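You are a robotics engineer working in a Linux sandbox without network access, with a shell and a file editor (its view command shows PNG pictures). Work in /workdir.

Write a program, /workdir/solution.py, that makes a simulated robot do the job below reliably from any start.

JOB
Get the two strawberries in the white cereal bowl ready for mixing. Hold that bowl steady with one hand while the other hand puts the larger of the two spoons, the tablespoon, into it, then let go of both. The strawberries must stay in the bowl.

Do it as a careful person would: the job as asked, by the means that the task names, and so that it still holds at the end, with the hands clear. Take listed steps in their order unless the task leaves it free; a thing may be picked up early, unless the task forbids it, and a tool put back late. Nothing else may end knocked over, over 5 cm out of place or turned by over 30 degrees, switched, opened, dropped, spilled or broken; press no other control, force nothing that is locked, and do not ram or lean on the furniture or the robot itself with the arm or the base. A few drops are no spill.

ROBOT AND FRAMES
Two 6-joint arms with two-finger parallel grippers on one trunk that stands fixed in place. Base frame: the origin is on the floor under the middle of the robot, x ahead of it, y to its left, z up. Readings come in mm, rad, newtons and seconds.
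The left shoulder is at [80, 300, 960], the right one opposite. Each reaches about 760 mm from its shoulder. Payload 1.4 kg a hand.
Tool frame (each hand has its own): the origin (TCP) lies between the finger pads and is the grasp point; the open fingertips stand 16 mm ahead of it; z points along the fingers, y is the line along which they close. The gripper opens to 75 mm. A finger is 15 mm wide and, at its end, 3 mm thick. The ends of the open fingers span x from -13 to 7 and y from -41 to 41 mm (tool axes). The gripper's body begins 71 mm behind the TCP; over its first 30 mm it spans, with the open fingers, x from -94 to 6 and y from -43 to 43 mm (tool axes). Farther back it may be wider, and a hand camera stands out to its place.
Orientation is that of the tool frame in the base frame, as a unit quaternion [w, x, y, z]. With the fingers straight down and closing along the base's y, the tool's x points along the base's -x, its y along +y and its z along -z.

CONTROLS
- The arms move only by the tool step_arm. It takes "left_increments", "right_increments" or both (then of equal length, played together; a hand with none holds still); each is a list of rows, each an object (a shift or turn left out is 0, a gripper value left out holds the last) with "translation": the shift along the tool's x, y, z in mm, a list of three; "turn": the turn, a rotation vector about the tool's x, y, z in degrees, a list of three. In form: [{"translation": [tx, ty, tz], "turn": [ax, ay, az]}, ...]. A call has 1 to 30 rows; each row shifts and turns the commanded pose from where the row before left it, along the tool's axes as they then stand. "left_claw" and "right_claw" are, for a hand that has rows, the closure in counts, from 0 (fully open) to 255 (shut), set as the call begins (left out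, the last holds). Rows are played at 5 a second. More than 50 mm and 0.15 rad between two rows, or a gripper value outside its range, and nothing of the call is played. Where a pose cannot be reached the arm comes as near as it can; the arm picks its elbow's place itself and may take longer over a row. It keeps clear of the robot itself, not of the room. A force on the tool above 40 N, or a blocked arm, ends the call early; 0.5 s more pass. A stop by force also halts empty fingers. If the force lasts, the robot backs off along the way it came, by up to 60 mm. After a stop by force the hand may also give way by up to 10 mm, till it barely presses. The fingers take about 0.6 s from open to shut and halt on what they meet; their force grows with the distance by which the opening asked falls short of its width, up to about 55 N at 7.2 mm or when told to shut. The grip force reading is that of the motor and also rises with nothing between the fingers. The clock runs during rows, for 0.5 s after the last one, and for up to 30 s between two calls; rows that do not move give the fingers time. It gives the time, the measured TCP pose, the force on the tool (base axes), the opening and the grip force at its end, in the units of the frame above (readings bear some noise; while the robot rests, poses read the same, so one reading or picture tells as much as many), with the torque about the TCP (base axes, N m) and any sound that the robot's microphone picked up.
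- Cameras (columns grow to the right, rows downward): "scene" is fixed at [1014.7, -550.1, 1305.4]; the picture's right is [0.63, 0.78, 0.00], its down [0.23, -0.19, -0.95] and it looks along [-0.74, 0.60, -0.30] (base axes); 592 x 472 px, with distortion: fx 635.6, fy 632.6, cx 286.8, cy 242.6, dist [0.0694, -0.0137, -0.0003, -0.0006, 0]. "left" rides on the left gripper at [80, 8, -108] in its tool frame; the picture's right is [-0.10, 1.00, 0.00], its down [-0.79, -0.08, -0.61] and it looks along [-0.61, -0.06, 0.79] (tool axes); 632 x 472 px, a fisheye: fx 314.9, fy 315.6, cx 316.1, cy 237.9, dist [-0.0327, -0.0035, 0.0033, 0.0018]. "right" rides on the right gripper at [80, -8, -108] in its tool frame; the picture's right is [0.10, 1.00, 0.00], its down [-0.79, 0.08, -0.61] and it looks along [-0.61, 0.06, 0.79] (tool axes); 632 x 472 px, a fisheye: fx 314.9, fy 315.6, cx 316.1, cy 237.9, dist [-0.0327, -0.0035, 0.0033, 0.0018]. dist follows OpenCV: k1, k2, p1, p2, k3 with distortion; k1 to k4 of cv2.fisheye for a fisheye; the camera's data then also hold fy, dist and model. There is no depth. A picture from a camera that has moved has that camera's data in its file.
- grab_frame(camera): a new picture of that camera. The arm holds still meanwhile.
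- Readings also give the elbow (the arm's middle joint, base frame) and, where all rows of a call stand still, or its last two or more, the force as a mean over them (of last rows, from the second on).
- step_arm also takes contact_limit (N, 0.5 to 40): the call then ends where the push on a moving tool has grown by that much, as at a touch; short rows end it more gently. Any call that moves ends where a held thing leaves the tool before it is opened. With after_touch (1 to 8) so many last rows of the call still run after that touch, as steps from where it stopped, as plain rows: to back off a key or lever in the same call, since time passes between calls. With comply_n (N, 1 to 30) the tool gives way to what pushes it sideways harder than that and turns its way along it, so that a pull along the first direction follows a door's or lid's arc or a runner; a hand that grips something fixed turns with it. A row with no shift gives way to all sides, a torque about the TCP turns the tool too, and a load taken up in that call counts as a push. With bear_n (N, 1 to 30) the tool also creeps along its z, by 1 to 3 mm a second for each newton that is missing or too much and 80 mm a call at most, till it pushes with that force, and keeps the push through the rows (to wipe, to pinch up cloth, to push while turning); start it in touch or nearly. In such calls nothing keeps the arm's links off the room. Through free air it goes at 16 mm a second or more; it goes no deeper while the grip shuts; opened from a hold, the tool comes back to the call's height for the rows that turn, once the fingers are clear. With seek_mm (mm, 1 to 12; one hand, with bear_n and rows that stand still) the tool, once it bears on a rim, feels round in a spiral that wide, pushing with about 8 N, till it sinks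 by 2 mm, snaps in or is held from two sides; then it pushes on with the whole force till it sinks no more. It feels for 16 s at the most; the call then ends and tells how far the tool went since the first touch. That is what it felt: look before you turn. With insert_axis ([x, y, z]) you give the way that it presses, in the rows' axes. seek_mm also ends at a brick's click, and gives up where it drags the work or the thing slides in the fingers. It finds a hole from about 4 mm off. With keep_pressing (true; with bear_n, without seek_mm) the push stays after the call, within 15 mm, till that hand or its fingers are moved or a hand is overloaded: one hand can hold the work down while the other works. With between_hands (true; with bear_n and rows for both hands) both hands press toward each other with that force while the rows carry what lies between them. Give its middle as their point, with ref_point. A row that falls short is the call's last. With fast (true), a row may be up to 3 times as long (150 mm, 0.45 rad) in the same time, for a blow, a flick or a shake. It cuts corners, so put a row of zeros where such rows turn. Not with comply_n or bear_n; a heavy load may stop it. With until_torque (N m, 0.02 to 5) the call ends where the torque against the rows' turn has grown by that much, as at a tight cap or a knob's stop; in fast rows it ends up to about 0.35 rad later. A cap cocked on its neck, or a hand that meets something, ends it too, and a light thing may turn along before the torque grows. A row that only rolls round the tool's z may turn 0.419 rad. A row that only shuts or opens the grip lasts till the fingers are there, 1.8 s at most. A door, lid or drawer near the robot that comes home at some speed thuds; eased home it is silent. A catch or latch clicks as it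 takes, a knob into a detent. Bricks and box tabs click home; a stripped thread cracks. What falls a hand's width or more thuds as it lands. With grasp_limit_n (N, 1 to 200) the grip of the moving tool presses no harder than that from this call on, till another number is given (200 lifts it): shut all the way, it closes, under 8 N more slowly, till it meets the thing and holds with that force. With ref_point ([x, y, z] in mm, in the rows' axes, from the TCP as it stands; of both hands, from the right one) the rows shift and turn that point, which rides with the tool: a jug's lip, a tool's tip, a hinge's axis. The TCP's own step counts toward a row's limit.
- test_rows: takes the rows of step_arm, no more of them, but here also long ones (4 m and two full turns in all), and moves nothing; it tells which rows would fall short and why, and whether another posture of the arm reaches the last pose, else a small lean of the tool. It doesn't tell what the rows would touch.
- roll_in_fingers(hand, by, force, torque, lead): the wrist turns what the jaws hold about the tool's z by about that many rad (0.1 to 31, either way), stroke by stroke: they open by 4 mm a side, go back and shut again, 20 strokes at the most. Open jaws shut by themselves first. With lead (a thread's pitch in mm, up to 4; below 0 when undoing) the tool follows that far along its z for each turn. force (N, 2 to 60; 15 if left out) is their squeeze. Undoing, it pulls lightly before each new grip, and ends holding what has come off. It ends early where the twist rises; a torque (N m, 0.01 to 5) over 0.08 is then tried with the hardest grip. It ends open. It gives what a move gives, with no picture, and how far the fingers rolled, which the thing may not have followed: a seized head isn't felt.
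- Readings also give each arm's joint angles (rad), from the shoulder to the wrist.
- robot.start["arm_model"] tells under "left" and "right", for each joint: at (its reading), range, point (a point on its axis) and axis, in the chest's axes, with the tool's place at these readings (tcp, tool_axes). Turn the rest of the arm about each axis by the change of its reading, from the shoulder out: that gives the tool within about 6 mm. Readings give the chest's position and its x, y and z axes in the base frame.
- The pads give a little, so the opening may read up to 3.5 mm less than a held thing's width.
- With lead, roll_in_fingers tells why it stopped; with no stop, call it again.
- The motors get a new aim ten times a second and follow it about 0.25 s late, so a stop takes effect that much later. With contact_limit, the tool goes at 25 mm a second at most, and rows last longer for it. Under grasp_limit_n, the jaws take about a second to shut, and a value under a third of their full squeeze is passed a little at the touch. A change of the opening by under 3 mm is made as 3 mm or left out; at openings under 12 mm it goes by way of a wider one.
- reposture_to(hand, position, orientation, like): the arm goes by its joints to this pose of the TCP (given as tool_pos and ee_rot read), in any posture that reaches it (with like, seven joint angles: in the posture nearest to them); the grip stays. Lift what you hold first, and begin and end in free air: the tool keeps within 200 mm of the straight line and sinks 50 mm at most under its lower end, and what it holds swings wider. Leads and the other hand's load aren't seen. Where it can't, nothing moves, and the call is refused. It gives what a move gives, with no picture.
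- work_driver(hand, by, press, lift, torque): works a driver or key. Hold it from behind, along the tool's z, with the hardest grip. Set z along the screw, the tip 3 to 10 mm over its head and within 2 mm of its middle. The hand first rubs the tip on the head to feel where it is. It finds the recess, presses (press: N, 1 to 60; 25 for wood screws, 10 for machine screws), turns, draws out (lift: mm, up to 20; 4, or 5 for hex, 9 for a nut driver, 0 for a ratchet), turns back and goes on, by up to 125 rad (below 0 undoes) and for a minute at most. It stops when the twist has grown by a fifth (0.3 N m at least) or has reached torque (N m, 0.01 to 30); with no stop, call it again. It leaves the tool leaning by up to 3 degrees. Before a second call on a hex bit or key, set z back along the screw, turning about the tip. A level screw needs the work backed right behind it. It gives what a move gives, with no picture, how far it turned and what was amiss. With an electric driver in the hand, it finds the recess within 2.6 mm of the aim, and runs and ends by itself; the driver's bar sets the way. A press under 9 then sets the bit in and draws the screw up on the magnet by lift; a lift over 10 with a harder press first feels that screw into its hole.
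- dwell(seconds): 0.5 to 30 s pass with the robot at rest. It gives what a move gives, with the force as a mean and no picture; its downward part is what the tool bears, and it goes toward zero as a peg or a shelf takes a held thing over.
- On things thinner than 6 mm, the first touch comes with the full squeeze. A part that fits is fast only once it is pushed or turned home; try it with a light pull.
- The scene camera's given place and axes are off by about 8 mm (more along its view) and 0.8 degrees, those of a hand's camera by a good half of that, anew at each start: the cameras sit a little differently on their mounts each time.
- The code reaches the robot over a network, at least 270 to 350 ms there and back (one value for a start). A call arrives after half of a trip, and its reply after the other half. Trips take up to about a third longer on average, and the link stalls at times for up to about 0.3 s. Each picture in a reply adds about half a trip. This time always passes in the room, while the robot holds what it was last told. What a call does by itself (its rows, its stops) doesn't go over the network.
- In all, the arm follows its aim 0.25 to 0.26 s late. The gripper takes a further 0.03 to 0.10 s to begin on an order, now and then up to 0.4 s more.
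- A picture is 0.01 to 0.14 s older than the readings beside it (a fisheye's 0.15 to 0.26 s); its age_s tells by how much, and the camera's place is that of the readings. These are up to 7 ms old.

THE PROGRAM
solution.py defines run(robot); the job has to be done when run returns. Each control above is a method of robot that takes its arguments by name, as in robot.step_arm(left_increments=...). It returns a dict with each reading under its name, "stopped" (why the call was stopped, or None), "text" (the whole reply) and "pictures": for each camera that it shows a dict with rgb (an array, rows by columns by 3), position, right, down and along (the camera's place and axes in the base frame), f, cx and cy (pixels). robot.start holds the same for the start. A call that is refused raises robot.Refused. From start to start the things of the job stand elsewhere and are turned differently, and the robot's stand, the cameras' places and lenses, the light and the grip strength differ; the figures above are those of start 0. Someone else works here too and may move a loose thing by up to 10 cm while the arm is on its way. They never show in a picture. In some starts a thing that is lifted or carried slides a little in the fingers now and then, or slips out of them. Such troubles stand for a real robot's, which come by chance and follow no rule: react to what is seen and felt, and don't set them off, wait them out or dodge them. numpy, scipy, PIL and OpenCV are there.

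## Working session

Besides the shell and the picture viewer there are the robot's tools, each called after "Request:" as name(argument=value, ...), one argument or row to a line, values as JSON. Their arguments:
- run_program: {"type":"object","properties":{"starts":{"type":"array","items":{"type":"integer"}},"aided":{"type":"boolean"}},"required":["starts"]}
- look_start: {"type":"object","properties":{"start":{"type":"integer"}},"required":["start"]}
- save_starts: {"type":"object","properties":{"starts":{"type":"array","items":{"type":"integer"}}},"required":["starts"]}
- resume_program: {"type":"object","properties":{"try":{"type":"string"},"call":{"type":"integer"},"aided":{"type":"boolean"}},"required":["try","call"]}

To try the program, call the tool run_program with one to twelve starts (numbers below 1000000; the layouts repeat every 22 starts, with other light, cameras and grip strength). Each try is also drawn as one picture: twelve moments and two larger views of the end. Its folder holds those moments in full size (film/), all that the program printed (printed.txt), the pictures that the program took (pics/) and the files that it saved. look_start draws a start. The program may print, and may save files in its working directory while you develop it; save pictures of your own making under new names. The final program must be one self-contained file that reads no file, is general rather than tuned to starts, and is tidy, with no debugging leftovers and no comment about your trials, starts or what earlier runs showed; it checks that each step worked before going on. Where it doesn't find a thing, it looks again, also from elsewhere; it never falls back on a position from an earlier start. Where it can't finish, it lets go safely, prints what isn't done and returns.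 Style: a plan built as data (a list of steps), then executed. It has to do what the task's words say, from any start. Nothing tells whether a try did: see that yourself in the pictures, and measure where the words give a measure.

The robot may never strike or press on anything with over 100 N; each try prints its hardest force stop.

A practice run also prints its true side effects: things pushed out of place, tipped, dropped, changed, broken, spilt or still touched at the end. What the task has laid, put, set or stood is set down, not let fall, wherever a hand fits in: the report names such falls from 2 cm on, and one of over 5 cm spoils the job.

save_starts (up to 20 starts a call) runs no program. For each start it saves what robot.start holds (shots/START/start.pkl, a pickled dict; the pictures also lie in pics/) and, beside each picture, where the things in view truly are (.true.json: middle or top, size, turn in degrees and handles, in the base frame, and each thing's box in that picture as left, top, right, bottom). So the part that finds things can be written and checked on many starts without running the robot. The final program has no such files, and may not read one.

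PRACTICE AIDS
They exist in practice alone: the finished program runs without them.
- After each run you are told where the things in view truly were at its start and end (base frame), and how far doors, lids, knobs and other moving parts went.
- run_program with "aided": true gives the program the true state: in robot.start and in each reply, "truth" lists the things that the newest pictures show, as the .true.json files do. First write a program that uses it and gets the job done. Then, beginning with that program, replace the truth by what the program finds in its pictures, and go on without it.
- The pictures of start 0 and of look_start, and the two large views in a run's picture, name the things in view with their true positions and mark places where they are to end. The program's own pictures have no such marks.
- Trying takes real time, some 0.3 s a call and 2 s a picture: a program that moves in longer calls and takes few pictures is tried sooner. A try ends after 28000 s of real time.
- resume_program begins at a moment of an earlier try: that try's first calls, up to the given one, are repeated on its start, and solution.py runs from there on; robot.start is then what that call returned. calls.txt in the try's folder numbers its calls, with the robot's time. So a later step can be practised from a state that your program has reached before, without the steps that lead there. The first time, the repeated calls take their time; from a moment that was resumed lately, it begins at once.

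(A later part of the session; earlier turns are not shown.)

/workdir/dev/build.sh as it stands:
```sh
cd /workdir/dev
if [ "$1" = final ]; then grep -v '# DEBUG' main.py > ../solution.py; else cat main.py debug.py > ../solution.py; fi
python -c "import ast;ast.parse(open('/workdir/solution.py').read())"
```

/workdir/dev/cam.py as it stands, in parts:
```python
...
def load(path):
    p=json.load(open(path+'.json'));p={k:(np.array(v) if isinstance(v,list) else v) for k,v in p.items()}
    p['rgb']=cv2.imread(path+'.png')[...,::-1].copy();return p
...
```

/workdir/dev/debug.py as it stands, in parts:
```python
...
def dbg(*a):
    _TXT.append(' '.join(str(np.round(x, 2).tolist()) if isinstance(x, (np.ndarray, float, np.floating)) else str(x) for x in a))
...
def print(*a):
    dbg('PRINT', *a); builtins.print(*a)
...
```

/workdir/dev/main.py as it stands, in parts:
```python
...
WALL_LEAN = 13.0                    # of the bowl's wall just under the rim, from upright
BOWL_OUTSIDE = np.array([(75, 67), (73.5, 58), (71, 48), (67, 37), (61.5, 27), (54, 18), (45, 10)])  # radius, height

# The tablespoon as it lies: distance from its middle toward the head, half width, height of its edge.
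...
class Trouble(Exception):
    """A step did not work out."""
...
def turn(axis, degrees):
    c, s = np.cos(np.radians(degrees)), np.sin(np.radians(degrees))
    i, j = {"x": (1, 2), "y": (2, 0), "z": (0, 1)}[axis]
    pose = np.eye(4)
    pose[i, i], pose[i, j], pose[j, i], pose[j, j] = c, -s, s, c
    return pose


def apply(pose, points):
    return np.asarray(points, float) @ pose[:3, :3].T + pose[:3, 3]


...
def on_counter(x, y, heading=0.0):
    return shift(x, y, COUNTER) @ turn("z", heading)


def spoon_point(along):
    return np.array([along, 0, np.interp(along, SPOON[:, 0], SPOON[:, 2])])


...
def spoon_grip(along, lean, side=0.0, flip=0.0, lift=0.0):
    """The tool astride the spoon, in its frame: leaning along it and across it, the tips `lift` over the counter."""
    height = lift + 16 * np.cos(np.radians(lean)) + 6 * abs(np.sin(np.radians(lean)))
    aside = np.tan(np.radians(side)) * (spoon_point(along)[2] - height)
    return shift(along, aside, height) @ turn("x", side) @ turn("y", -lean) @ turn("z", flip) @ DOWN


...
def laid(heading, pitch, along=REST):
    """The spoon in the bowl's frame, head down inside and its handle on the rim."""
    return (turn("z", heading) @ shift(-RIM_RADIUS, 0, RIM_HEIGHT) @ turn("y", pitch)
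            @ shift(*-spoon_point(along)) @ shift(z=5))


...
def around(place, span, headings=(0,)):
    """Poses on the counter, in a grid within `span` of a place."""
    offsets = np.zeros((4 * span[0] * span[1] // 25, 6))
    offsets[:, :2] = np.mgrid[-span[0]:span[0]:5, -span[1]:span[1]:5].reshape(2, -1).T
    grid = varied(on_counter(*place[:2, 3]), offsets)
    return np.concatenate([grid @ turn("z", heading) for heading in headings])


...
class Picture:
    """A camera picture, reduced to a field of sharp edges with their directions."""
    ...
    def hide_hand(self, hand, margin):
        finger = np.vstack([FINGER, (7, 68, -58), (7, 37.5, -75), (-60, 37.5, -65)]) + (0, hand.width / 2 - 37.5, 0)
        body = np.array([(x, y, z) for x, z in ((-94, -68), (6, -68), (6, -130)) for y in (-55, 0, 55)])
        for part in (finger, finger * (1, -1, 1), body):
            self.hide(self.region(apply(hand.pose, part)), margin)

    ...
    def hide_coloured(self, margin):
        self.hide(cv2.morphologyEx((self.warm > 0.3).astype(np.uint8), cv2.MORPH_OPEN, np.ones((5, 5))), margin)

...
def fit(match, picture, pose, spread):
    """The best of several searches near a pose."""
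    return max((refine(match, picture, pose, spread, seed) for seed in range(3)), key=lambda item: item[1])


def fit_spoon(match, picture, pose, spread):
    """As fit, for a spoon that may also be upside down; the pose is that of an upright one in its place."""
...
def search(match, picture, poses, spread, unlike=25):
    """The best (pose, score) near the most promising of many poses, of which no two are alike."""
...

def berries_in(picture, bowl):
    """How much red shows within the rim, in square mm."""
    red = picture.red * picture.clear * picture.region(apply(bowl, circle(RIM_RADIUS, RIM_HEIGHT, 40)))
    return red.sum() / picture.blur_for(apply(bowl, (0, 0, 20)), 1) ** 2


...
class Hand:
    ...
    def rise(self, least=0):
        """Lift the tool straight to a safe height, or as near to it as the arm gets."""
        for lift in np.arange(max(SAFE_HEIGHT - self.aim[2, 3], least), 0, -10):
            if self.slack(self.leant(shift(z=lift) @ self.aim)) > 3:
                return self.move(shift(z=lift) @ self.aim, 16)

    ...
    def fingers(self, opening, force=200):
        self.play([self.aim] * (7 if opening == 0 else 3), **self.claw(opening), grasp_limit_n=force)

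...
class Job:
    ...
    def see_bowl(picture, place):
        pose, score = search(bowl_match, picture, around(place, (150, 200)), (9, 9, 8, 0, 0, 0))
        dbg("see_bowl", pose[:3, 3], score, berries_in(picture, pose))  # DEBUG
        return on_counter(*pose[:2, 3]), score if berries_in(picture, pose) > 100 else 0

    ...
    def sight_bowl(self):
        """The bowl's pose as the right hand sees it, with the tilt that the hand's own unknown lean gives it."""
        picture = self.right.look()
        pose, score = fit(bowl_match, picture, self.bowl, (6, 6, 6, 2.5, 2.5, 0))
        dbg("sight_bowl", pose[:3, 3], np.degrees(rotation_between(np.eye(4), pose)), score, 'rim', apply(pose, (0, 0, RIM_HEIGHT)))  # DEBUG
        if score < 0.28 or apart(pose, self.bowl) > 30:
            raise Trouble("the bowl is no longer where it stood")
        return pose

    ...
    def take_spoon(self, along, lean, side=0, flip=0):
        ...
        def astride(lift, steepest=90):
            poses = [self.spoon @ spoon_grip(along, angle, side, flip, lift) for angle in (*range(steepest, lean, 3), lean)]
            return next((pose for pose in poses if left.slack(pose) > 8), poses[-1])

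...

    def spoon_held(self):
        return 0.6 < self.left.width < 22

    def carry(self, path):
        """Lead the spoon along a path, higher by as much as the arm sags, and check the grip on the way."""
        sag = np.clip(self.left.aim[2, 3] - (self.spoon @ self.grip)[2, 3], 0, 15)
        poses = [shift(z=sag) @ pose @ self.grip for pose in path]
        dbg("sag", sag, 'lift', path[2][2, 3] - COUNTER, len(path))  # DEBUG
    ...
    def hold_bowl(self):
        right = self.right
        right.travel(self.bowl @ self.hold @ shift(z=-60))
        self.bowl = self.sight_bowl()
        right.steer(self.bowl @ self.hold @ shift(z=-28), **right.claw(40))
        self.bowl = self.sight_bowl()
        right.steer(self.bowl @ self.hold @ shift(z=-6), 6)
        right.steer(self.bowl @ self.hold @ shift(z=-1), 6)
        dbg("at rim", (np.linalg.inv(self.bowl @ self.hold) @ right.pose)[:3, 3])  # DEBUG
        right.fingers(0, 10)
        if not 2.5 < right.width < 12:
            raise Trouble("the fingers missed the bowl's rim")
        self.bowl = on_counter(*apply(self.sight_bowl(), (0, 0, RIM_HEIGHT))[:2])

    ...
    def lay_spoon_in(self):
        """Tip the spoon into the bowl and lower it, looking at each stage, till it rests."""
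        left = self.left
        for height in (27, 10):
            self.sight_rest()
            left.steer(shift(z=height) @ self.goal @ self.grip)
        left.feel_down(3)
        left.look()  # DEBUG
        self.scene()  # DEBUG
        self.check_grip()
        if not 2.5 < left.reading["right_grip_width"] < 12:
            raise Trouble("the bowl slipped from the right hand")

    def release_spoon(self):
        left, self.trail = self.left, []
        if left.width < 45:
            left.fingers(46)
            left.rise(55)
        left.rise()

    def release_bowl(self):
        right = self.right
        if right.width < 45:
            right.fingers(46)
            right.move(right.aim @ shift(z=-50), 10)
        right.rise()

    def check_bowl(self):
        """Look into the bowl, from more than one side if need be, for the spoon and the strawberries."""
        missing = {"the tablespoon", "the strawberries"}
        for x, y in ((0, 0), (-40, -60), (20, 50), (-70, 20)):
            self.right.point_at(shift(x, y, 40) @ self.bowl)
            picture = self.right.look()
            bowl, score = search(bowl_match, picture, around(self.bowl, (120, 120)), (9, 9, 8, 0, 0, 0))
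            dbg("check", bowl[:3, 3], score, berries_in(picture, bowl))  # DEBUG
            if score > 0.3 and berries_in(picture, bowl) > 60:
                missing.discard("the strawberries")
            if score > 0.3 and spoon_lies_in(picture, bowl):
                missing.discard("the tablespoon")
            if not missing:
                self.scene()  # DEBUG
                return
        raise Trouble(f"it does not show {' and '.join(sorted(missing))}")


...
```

```bash
cd /workdir/dev && cat > t_check.py <<'EOF'
import glob, pickle, sys, numpy as np
import main as M
from main import *
from multiprocessing import Pool
M.dbg = lambda *a: None
class H: pass
def pic(e):
    p = Picture(e[2]['pictures']['right']); h = H(); h.pose, h.width = e[4], e[6]; p.hide_hand(h, 8); return p
def lies(picture, bowl):
    picture.hide_coloured(2)
    poses = np.array([bowl @ laid(heading, pitch, along) @ turn("z", skew) for heading, pitch, along, skew
                      in itertools.product(range(0, 360, 6), (8, 16, 24), (-32, -20, -8), (-14, -7, 0, 7, 14))])
    pose, score = search(spoon_match, picture, poses, (6, 5, 6, 0, 4, 4), 12)
    pose, score = fit_spoon(spoon_match, picture, pose, (6, 5, 6, 0, 4, 4))
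    head = apply(np.linalg.inv(bowl) @ pose, spoon_point(60))
    return score, np.hypot(*head[:2]), head[2]
def one(d):
    L = pickle.load(open(d + '/log.pkl', 'rb')); out = []
    for kind in ('check_bowl', 'find_bowl'):
        es = [e for e in L if kind in e[0] and e[1] == 'right']
        if not es: continue
        e = es[-1] if kind == 'check_bowl' else es[0]
        T = {t['name']: t for t in e[2]['truth']}
        if 'dessert bowl' not in T: continue
        b0 = on_counter(*T['dessert bowl']['centre'][:2])
        p = pic(e); b, s = search(bowl_match, p, around(b0, (120, 120)), (9, 9, 8, 0, 0, 0))
        r1 = (s, berries_in(p, b), *lies(p, b))
        p = pic(e); b, s = fit(bowl_match, p, b, (9, 9, 8, 2.5, 2.5, 0))
        r2 = (s, berries_in(p, b), *lies(p, b))
        f = lambda r: 'b%.2f red%4.0f | s%.2f r%3.0f z%3.0f' % r
        out.append(f"{d.split('/')[-1]} {kind[:5]} {f(r1)}   ||  {f(r2)}")
    return out
ds = [d for d in sorted(glob.glob('/workdir/runs/01[4-8]_start*'))]
with Pool(2) as P:
    R = sum(P.map(one, ds), [])
for k in ('check', 'find_'):
    for r in R:
        if k in r: print(r)
EOF
time OMP_NUM_THREADS=1 python t_check.py
```

```text
014_start154 check b0.59 red 148 | s0.55 r  1 z 45   ||  b0.67 red 152 | s0.50 r  1 z 44
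014_start155 check b0.63 red 395 | s0.50 r 13 z 37   ||  b0.63 red 395 | s0.50 r 13 z 37
014_start160 check b0.72 red 368 | s0.57 r  9 z 34   ||  b0.76 red 363 | s0.59 r 10 z 33
014_start168 check b0.50 red 433 | s0.47 r 12 z 41   ||  b0.65 red 458 | s0.44 r 10 z 40
014_start171 check b0.63 red 311 | s0.42 r  7 z 43   ||  b0.69 red 299 | s0.42 r  4 z 39
014_start173 check b0.63 red 237 | s0.40 r 15 z 31   ||  b0.64 red 241 | s0.38 r 14 z 32
014_start176 check b0.63 red 176 | s0.39 r  0 z 43   ||  b0.68 red 179 | s0.39 r  5 z 44
015_start152 check b0.42 red 174 | s0.30 r 14 z 34   ||  b0.64 red 188 | s0.45 r 13 z 34
015_start180 check b0.61 red 273 | s0.48 r  7 z 45   ||  b0.66 red 278 | s0.48 r  7 z 45
015_start183 check b0.57 red 246 | s0.37 r  8 z 34   ||  b0.61 red 246 | s0.37 r  8 z 31
015_start185 check b0.57 red 193 | s0.26 r 16 z 52   ||  b0.65 red 193 | s0.25 r 15 z 46
015_start187 check b0.69 red 402 | s0.38 r  8 z 36   ||  b0.71 red 398 | s0.38 r  9 z 40
015_start189 check b0.42 red 424 | s0.50 r 17 z 40   ||  b0.59 red 430 | s0.48 r 19 z 40
015_start191 check b0.56 red 257 | s0.48 r 18 z 25   ||  b0.62 red 262 | s0.47 r 17 z 25
016_start186 check b0.65 red 372 | s0.49 r  5 z 39   ||  b0.66 red 375 | s0.49 r  5 z 39
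016_start198 check b0.65 red 152 | s0.44 r  3 z 39   ||  b0.70 red 160 | s0.43 r  9 z 46
016_start199 check b0.64 red 366 | s0.46 r 10 z 32   ||  b0.67 red 368 | s0.46 r 10 z 32
016_start200 check b0.50 red 376 | s0.43 r 12 z 47   ||  b0.64 red 387 | s0.46 r 11 z 34
016_start207 check b0.56 red 366 | s0.35 r 17 z 36   ||  b0.60 red 368 | s0.36 r 16 z 34
017_start200 check b0.50 red 336 | s0.45 r  5 z 46   ||  b0.65 red 347 | s0.48 r  3 z 37
017_start211 check b0.37 red 227 | s0.52 r  9 z 34   ||  b0.58 red 244 | s0.50 r 16 z 28
017_start212 check b0.56 red 289 | s0.42 r 15 z 44   ||  b0.66 red 304 | s0.43 r 16 z 43
017_start213 check b0.49 red 247 | s0.53 r 16 z 32   ||  b0.58 red 255 | s0.56 r 12 z 32
017_start216 check b0.54 red 422 | s0.45 r 14 z 35   ||  b0.59 red 420 | s0.46 r 12 z 35
017_start217 check b0.57 red 479 | s0.43 r 18 z 34   ||  b0.62 red 498 | s0.42 r 14 z 35
018_start220 check b0.52 red 234 | s0.47 r  9 z 36   ||  b0.58 red 240 | s0.47 r  5 z 38
018_start221 check b0.68 red 289 | s0.50 r 11 z 34   ||  b0.68 red 289 | s0.50 r 11 z 34
018_start223 check b0.60 red 175 | s0.35 r 12 z 43   ||  b0.61 red 178 | s0.37 r 13 z 42
018_start225 check b0.54 red 348 | s0.34 r  7 z 52   ||  b0.60 red 336 | s0.35 r  6 z 50
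018_start226 check b0.61 red 318 | s0.37 r  5 z 41   ||  b0.65 red 311 | s0.40 r 10 z 32
018_start228 check b0.66 red 452 | s0.35 r  9 z 45   ||  b0.68 red 447 | s0.39 r  9 z 44
018_start232 check b0.34 red 286 | s0.37 r 15 z 18   ||  b0.60 red 401 | s0.42 r  8 z 31
018_start236 check b0.61 red 305 | s0.44 r 12 z 38   ||  b0.64 red 299 | s0.43 r 12 z 39
018_start237 check b0.66 red 418 | s0.51 r  2 z 44   ||  b0.68 red 422 | s0.55 r  4 z 45
018_start240 check b0.37 red  62 | s0.40 r 18 z 26   ||  b0.63 red 162 | s0.42 r  6 z 36
018_start241 check b0.64 red 464 | s0.43 r 16 z 37   ||  b0.64 red 465 | s0.42 r 13 z 42
014_start152 find_ b0.51 red 851 | s0.12 r 21 z 26   ||  b0.68 red 842 | s0.07 r 19 z 38
014_start154 find_ b0.68 red 689 | s0.12 r 13 z 30   ||  b0.73 red 707 | s0.16 r 25 z 15
014_start155 find_ b0.64 red 930 | s0.05 r  2 z 51   ||  b0.65 red 928 | s0.05 r  2 z 51
014_start160 find_ b0.81 red1073 | s0.08 r 23 z 26   ||  b0.87 red1078 | s0.08 r 21 z 38
014_start168 find_ b0.48 red 866 | s0.09 r 14 z 20   ||  b0.62 red 915 | s0.06 r 18 z 40
014_start171 find_ b0.66 red 892 | s0.06 r 17 z 34   ||  b0.70 red 870 | s0.05 r 18 z 35
014_start173 find_ b0.63 red 799 | s0.06 r 10 z 38   ||  b0.68 red 799 | s0.06 r 16 z 33
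014_start176 find_ b0.71 red 718 | s0.15 r  9 z 27   ||  b0.78 red 726 | s0.15 r 18 z 27
015_start152 find_ b0.50 red 845 | s0.09 r 13 z 41   ||  b0.67 red 836 | s0.07 r 20 z 38
015_start180 find_ b0.71 red 887 | s0.09 r 16 z 19   ||  b0.71 red 891 | s0.09 r 16 z 19
015_start183 find_ b0.58 red 914 | s0.09 r 18 z 30   ||  b0.64 red 894 | s0.10 r 15 z 34
015_start185 find_ b0.63 red 803 | s0.12 r 25 z 26   ||  b0.66 red 806 | s0.11 r 19 z 35
015_start186 find_ b0.61 red1013 | s0.07 r 16 z 53   ||  b0.62 red1021 | s0.07 r 16 z 53
015_start187 find_ b0.71 red1016 | s0.06 r 19 z 33   ||  b0.73 red1006 | s0.05 r  6 z 49
015_start189 find_ b0.44 red 750 | s0.13 r 19 z 35   ||  b0.58 red 753 | s0.12 r 17 z 38
015_start191 find_ b0.61 red 821 | s0.07 r  7 z 28   ||  b0.66 red 835 | s0.04 r 10 z 56
016_start186 find_ b0.62 red1016 | s0.07 r 20 z 51   ||  b0.62 red1021 | s0.07 r 20 z 51
016_start198 find_ b0.71 red 797 | s0.08 r 13 z 43   ||  b0.73 red 802 | s0.09 r  2 z 35
016_start199 find_ b0.64 red 975 | s0.05 r 13 z 57   ||  b0.68 red 993 | s0.06 r  7 z 54
016_start200 find_ b0.61 red 989 | s0.09 r 16 z 26   ||  b0.68 red 969 | s0.09 r 17 z 29
016_start207 find_ b0.57 red 894 | s0.11 r 23 z 44   ||  b0.67 red 889 | s0.11 r 22 z 42
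016_start212 find_ b0.68 red 973 | s0.09 r 17 z 24   ||  b0.77 red 995 | s0.09 r 18 z 24
016_start213 find_ b0.55 red 833 | s0.09 r 20 z 41   ||  b0.64 red 877 | s0.09 r 24 z 40
016_start217 find_ b0.68 red 874 | s0.09 r 16 z 40   ||  b0.70 red 884 | s0.08 r 18 z 43
017_start200 find_ b0.62 red 968 | s0.11 r 15 z 24   ||  b0.69 red 979 | s0.11 r 15 z 24
017_start211 find_ b0.53 red 877 | s0.14 r 19 z 38   ||  b0.69 red 906 | s0.14 r 22 z 40
017_start212 find_ b0.69 red 981 | s0.10 r 17 z 21   ||  b0.77 red1012 | s0.10 r 20 z 23
017_start213 find_ b0.59 red 791 | s0.08 r 16 z 39   ||  b0.60 red 834 | s0.09 r 22 z 39
017_start216 find_ b0.56 red 981 | s0.08 r 16 z 33   ||  b0.67 red1000 | s0.08 r 21 z 45
017_start217 find_ b0.68 red 880 | s0.08 r 17 z 41   ||  b0.70 red 886 | s0.07 r 18 z 43
018_start220 find_ b0.57 red 726 | s0.11 r 13 z 31   ||  b0.63 red 745 | s0.11 r 14 z 31
018_start221 find_ b0.72 red 922 | s0.09 r 18 z 32   ||  b0.72 red 921 | s0.10 r 17 z 18
018_start223 find_ b0.63 red 727 | s0.10 r 19 z 44   ||  b0.67 red 736 | s0.09 r 15 z 38
018_start225 find_ b0.67 red1005 | s0.07 r 19 z 31   ||  b0.70 red 959 | s0.05 r  9 z 56
018_start226 find_ b0.69 red 988 | s0.06 r 11 z 32   ||  b0.72 red 951 | s0.06 r 11 z 45
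018_start228 find_ b0.70 red 959 | s0.05 r  6 z 57   ||  b0.75 red 943 | s0.05 r 11 z 45
018_start232 find_ b0.38 red 816 | s0.08 r  5 z 44   ||  b0.65 red 889 | s0.06 r 16 z 42
018_start236 find_ b0.62 red 856 | s0.08 r 18 z 34   ||  b0.65 red 839 | s0.13 r 17 z 47
018_start237 find_ b0.70 red 933 | s0.10 r 22 z 42   ||  b0.70 red 925 | s0.10 r 21 z 41
018_start240 find_ b0.41 red 841 | s0.08 r 23 z 42   ||  b0.59 red 811 | s0.07 r  3 z 39
018_start241 find_ b0.61 red 964 | s0.10 r 18 z 35   ||  b0.67 red 963 | s0.11 r 18 z 34
real	1m59.760s
user	3m30.712s
sys	0m1.632s
```

```bash
cd /workdir/dev && cat > t_gap.py <<'EOF'
import glob,re,numpy as np
R=[]
for d in sorted(glob.glob('/workdir/runs/01[0-8]_start*')):
    L=open(d+'/dbg.txt').read().split('\n'); see=None; seq=[]
    for l in L:
        if l.startswith('see_bowl'): see=np.array(eval(l[9:l.index(']')+1])); seq=[]; sc=l.split(']')[1].split()[0]
        m=re.search(r'bowl (\[.*?\]) y',l)
        if m and 'pic' in l and not seq: tr=np.array(eval(m[1]))
        if l.startswith('sight_bowl'):
            v=[np.array(eval(x)) for x in re.findall(r'\[.*?\]',l)]; seq.append(v)
            if len(seq)==1: R.append((np.linalg.norm(v[0][:2]-see[:2]),d.split('/')[-1],'see-true',np.round(see[:2]-tr[:2]),sc,'sight-true',np.round(v[0][:2]-tr[:2]),'tilt',v[1],l.split(']')[2].split()[0]))
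R.sort(key=lambda r:-r[0])
for r in R[:12]: print(round(r[0],1),*r[1:])
print(len(R))
EOF
python t_gap.py
```

```text
Traceback (most recent call last):
  File "/workdir/dev/t_gap.py", line 4, in <module>
    L=open(d+'/dbg.txt').read().split('\n'); see=None; seq=[]
      ~~~~^^^^^^^^^^^^^^
FileNotFoundError: [Errno 2] No such file or directory: '/workdir/runs/010_start102/dbg.txt'
```

```bash
cd /workdir/dev && sed -i "s#glob.glob('/workdir/runs/01\[0-8\]_start\*')#[p[:-8] for p in glob.glob('/workdir/runs/01[0-8]_start*/dbg.txt')]#" t_gap.py && python t_gap.py
```

```text
15.0 018_start232 see-true [27. 15.] 0.4 sight-true [18.  3.] tilt [-0.33 -5.65  0.  ] 0.74
15.0 013_start122 see-true [19. 13.] 0.49 sight-true [21. -2.] tilt [-1.16 -5.17  0.  ] 0.77
11.6 018_start225 see-true [10.  0.] 0.67 sight-true [-2.  1.] tilt [-1.57  0.61  0.  ] 0.76
9.8 012_start114 see-true [4. 8.] 0.62 sight-true [12.  3.] tilt [ 1.61 -2.33  0.  ] 0.68
9.4 015_start180 see-true [4. 7.] 0.72 sight-true [12.  2.] tilt [ 2.15 -1.89  0.  ] 0.64
9.1 014_start173 see-true [-0.  1.] 0.63 sight-true [ 9. -2.] tilt [ 0.93 -2.47  0.  ] 0.71
9.1 015_start189 see-true [ 4. 15.] 0.47 sight-true [9. 7.] tilt [ 2.01 -1.8   0.  ] 0.58
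9.1 015_start189 see-true [ 4. 14.] 0.48 sight-true [11.  8.] tilt [ 2.2  -2.31  0.  ] 0.67
8.4 012_start123 see-true [ 6. 17.] 0.44 sight-true [11. 10.] tilt [ 4.3  -2.33  0.  ] 0.7
8.1 015_start180 see-true [5. 6.] 0.72 sight-true [12.  2.] tilt [ 2.   -2.03  0.  ] 0.67
7.6 014_start168 see-true [ 1. 10.] 0.51 sight-true [6. 4.] tilt [ 0.92 -2.9   0.  ] 0.72
7.4 015_start189 see-true [ 5. 12.] 0.48 sight-true [11.  7.] tilt [ 1.87 -2.5   0.  ] 0.68
67
```

```bash
cd /workdir/dev && cat > t_gap2.py <<'EOF'
import glob, pickle, re, numpy as np
import main as M
from main import *
from multiprocessing import Pool
M.dbg = lambda *a: None
class H: pass
def one(d):
    L = pickle.load(open(d + '/log.pkl', 'rb')); txt = open(d + '/dbg.txt').read().split('\n')
    m = [l for l in txt if l.startswith('mount right')]
    sb = [l for l in txt if l.startswith('sight_bowl')]
    if not m or not sb or 'None' in m[0]: return None
    mount = np.array(eval(re.findall(r'\[.*?\]', m[0])[0])); sight = np.array(eval(re.findall(r'\[.*?\]', sb[0])[0]))
    e = [e for e in L if 'find_bowl' in e[0] and e[1] == 'right'][0]
    p = Picture(e[2]['pictures']['right'], e[4][:3, :3] @ mount); h = H(); h.pose, h.width = e[4], e[6]; p.hide_hand(h, 5)
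    T = {t['name']: t for t in e[2]['truth']}; tr = np.array(T['dessert bowl']['centre'][:2])
    b, s = search(bowl_match, p, around(on_counter(*tr), (150, 200)), (9, 9, 8, 0, 0, 0))
    b2, s2 = fit(bowl_match, p, b, (9, 9, 8, 2.5, 2.5, 0))
    n = np.linalg.norm
    return n(b[:2,3]-sight[:2]), n(b2[:2,3]-sight[:2]), n(b[:2,3]-tr), n(b2[:2,3]-tr), s, s2
ds = [p[:-8] for p in sorted(glob.glob('/workdir/runs/01[2-8]_start*/dbg.txt'))]
with Pool(2) as P: R = np.array([r for r in P.map(one, ds) if r])
np.set_printoptions(precision=2, suppress=True)
print(len(R)); print('mean', R.mean(0)); print('max', R.max(0)); print('min', R.min(0)); print(R[np.argsort(-R[:,1])[:6]])
EOF
time OMP_NUM_THREADS=1 python t_gap2.py
```

```text
51
mean [4.81 5.24 8.14 9.54 0.61 0.69]
max [15.01 15.95 30.95 23.36  0.81  0.87]
min [0.54 0.69 0.98 2.82 0.4  0.6 ]
[[15.01 15.95 22.78 23.36  0.49  0.71]
 [ 2.54 11.74  8.35 17.61  0.49  0.64]
 [11.51 11.1   9.48  8.93  0.67  0.7 ]
 [ 9.1  10.12 15.07 19.06  0.47  0.62]
 [ 9.64  9.48  9.23  9.92  0.62  0.67]
 [ 9.91  9.12  9.    9.42  0.71  0.71]]
real	0m12.954s
user	0m22.088s
sys	0m1.776s
```

```bash
cd /workdir/dev && cp main.py main_v5.py && python - <<'EOF'
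s = open('main.py').read()
def rep(a, b):
    global s
    assert s.count(a) == 1, (s.count(a), a)
    s = s.replace(a, b)

rep('''def berries_in(picture, bowl):''', '''def spot_bowl(picture, place, span):
    """The best (pose, score) of the bowl around a place, with the tilt that the hand's own unknown lean gives it."""
    pose, _ = search(bowl_match, picture, around(place, span), (9, 9, 8, 0, 0, 0))
    return fit(bowl_match, picture, pose, (9, 9, 8, 2.5, 2.5, 0))


def berries_in(picture, bowl):''')
rep('''        pose, score = search(bowl_match, picture, around(place, (150, 200)), (9, 9, 8, 0, 0, 0))
''', '''        pose, score = spot_bowl(picture, place, (150, 200))
''')
rep('''            bowl, score = search(bowl_match, picture, around(self.bowl, (120, 120)), (9, 9, 8, 0, 0, 0))
''', '''            bowl, score = spot_bowl(picture, self.bowl, (120, 120))
''')
rep('''        """The bowl's pose as the right hand sees it, with the tilt that the hand's own unknown lean gives it."""''',
    '''        """The bowl's pose as the right hand sees it from close by."""''')
rep('''BOWL_OUTSIDE = np.array([(75, 67), (73.5, 58), (71, 48), (67, 37), (61.5, 27), (54, 18), (45, 10)])  # radius, height
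''', '''# The bowl's outside, from the rim down: radius, height.
BOWL_OUTSIDE = np.array([(75, 67), (73.5, 58), (71, 48), (67, 37), (61.5, 27), (54, 18), (45, 10)])
''')
rep('''            poses = [self.spoon @ spoon_grip(along, angle, side, flip, lift) for angle in (*range(steepest, lean, 3), lean)]
''', '''            angles = (*range(steepest, lean, 3), lean)
            poses = [self.spoon @ spoon_grip(along, angle, side, flip, lift) for angle in angles]
''')
rep('''    def spoon_held(self):
        return 0.6 < self.left.width < 22
''', '''    def spoon_held(self):
        return 0.6 < self.left.width < 22

    def bowl_held(self, hand):
        """Whether the right fingers are shut on the rim, by the last reply to a move of this hand."""
        return 2.5 < hand.reading["right_grip_width"] < 12
''')
rep('''        if not 2.5 < right.width < 12:''', '''        if not self.bowl_held(right):''')
rep('''        if not 2.5 < left.reading["right_grip_width"] < 12:''', '''        if not self.bowl_held(left):''')
rep('''            left.fingers(46)
            left.rise(55)''', '''            left.fingers(46)
            if self.spoon_held():
                raise Trouble("the left fingers did not open")
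            left.rise(55)''')
rep('''            right.fingers(46)
''', '''            right.fingers(46)
            if self.bowl_held(right):
                raise Trouble("the right fingers did not open")
''')
open('main.py', 'w').write(s)
EOF
bash build.sh final; cd /workdir; awk 'length>120{print FILENAME": "FNR": "length}' solution.py; grep -n -i "dbg\|debug\|truth\|open(\|pickle" solution.py; python -m pyflakes solution.py 2>&1 | head; wc -l solution.py
python - <<'EOF'
import ast,re,collections
src=open('/workdir/solution.py').read(); t=ast.parse(src)
names=[n.name for n in ast.walk(t) if isinstance(n,(ast.FunctionDef,ast.ClassDef))]+[x.id for n in t.body if isinstance(n,ast.Assign) for tt in n.targets for x in ast.walk(tt) if isinstance(x,ast.Name)]
for n in names:
    c=len(re.findall(r'\b'+n+r'\b',src))
    if c<2: print('unused',n)
for f in ast.walk(t):
    if isinstance(f,ast.FunctionDef):
        loads={x.id for x in ast.walk(f) if isinstance(x,ast.Name) and isinstance(x.ctx,ast.Load)}
        stores={x.id for x in ast.walk(f) if isinstance(x,ast.Name) and isinstance(x.ctx,ast.Store)}|{a.arg for a in f.args.args}
        u=stores-loads-{'_','self'}
        if u: print(f.name,u)
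attrs=collections.Counter(re.findall(r'\.(\w+)',src))
print([a for a in set(re.findall(r'self\.(\w+)',src)) if attrs[a]<2 and ('def '+a) not in src])
EOF
```

```text
python3.13: No module named pyflakes
966 solution.py
[]
```

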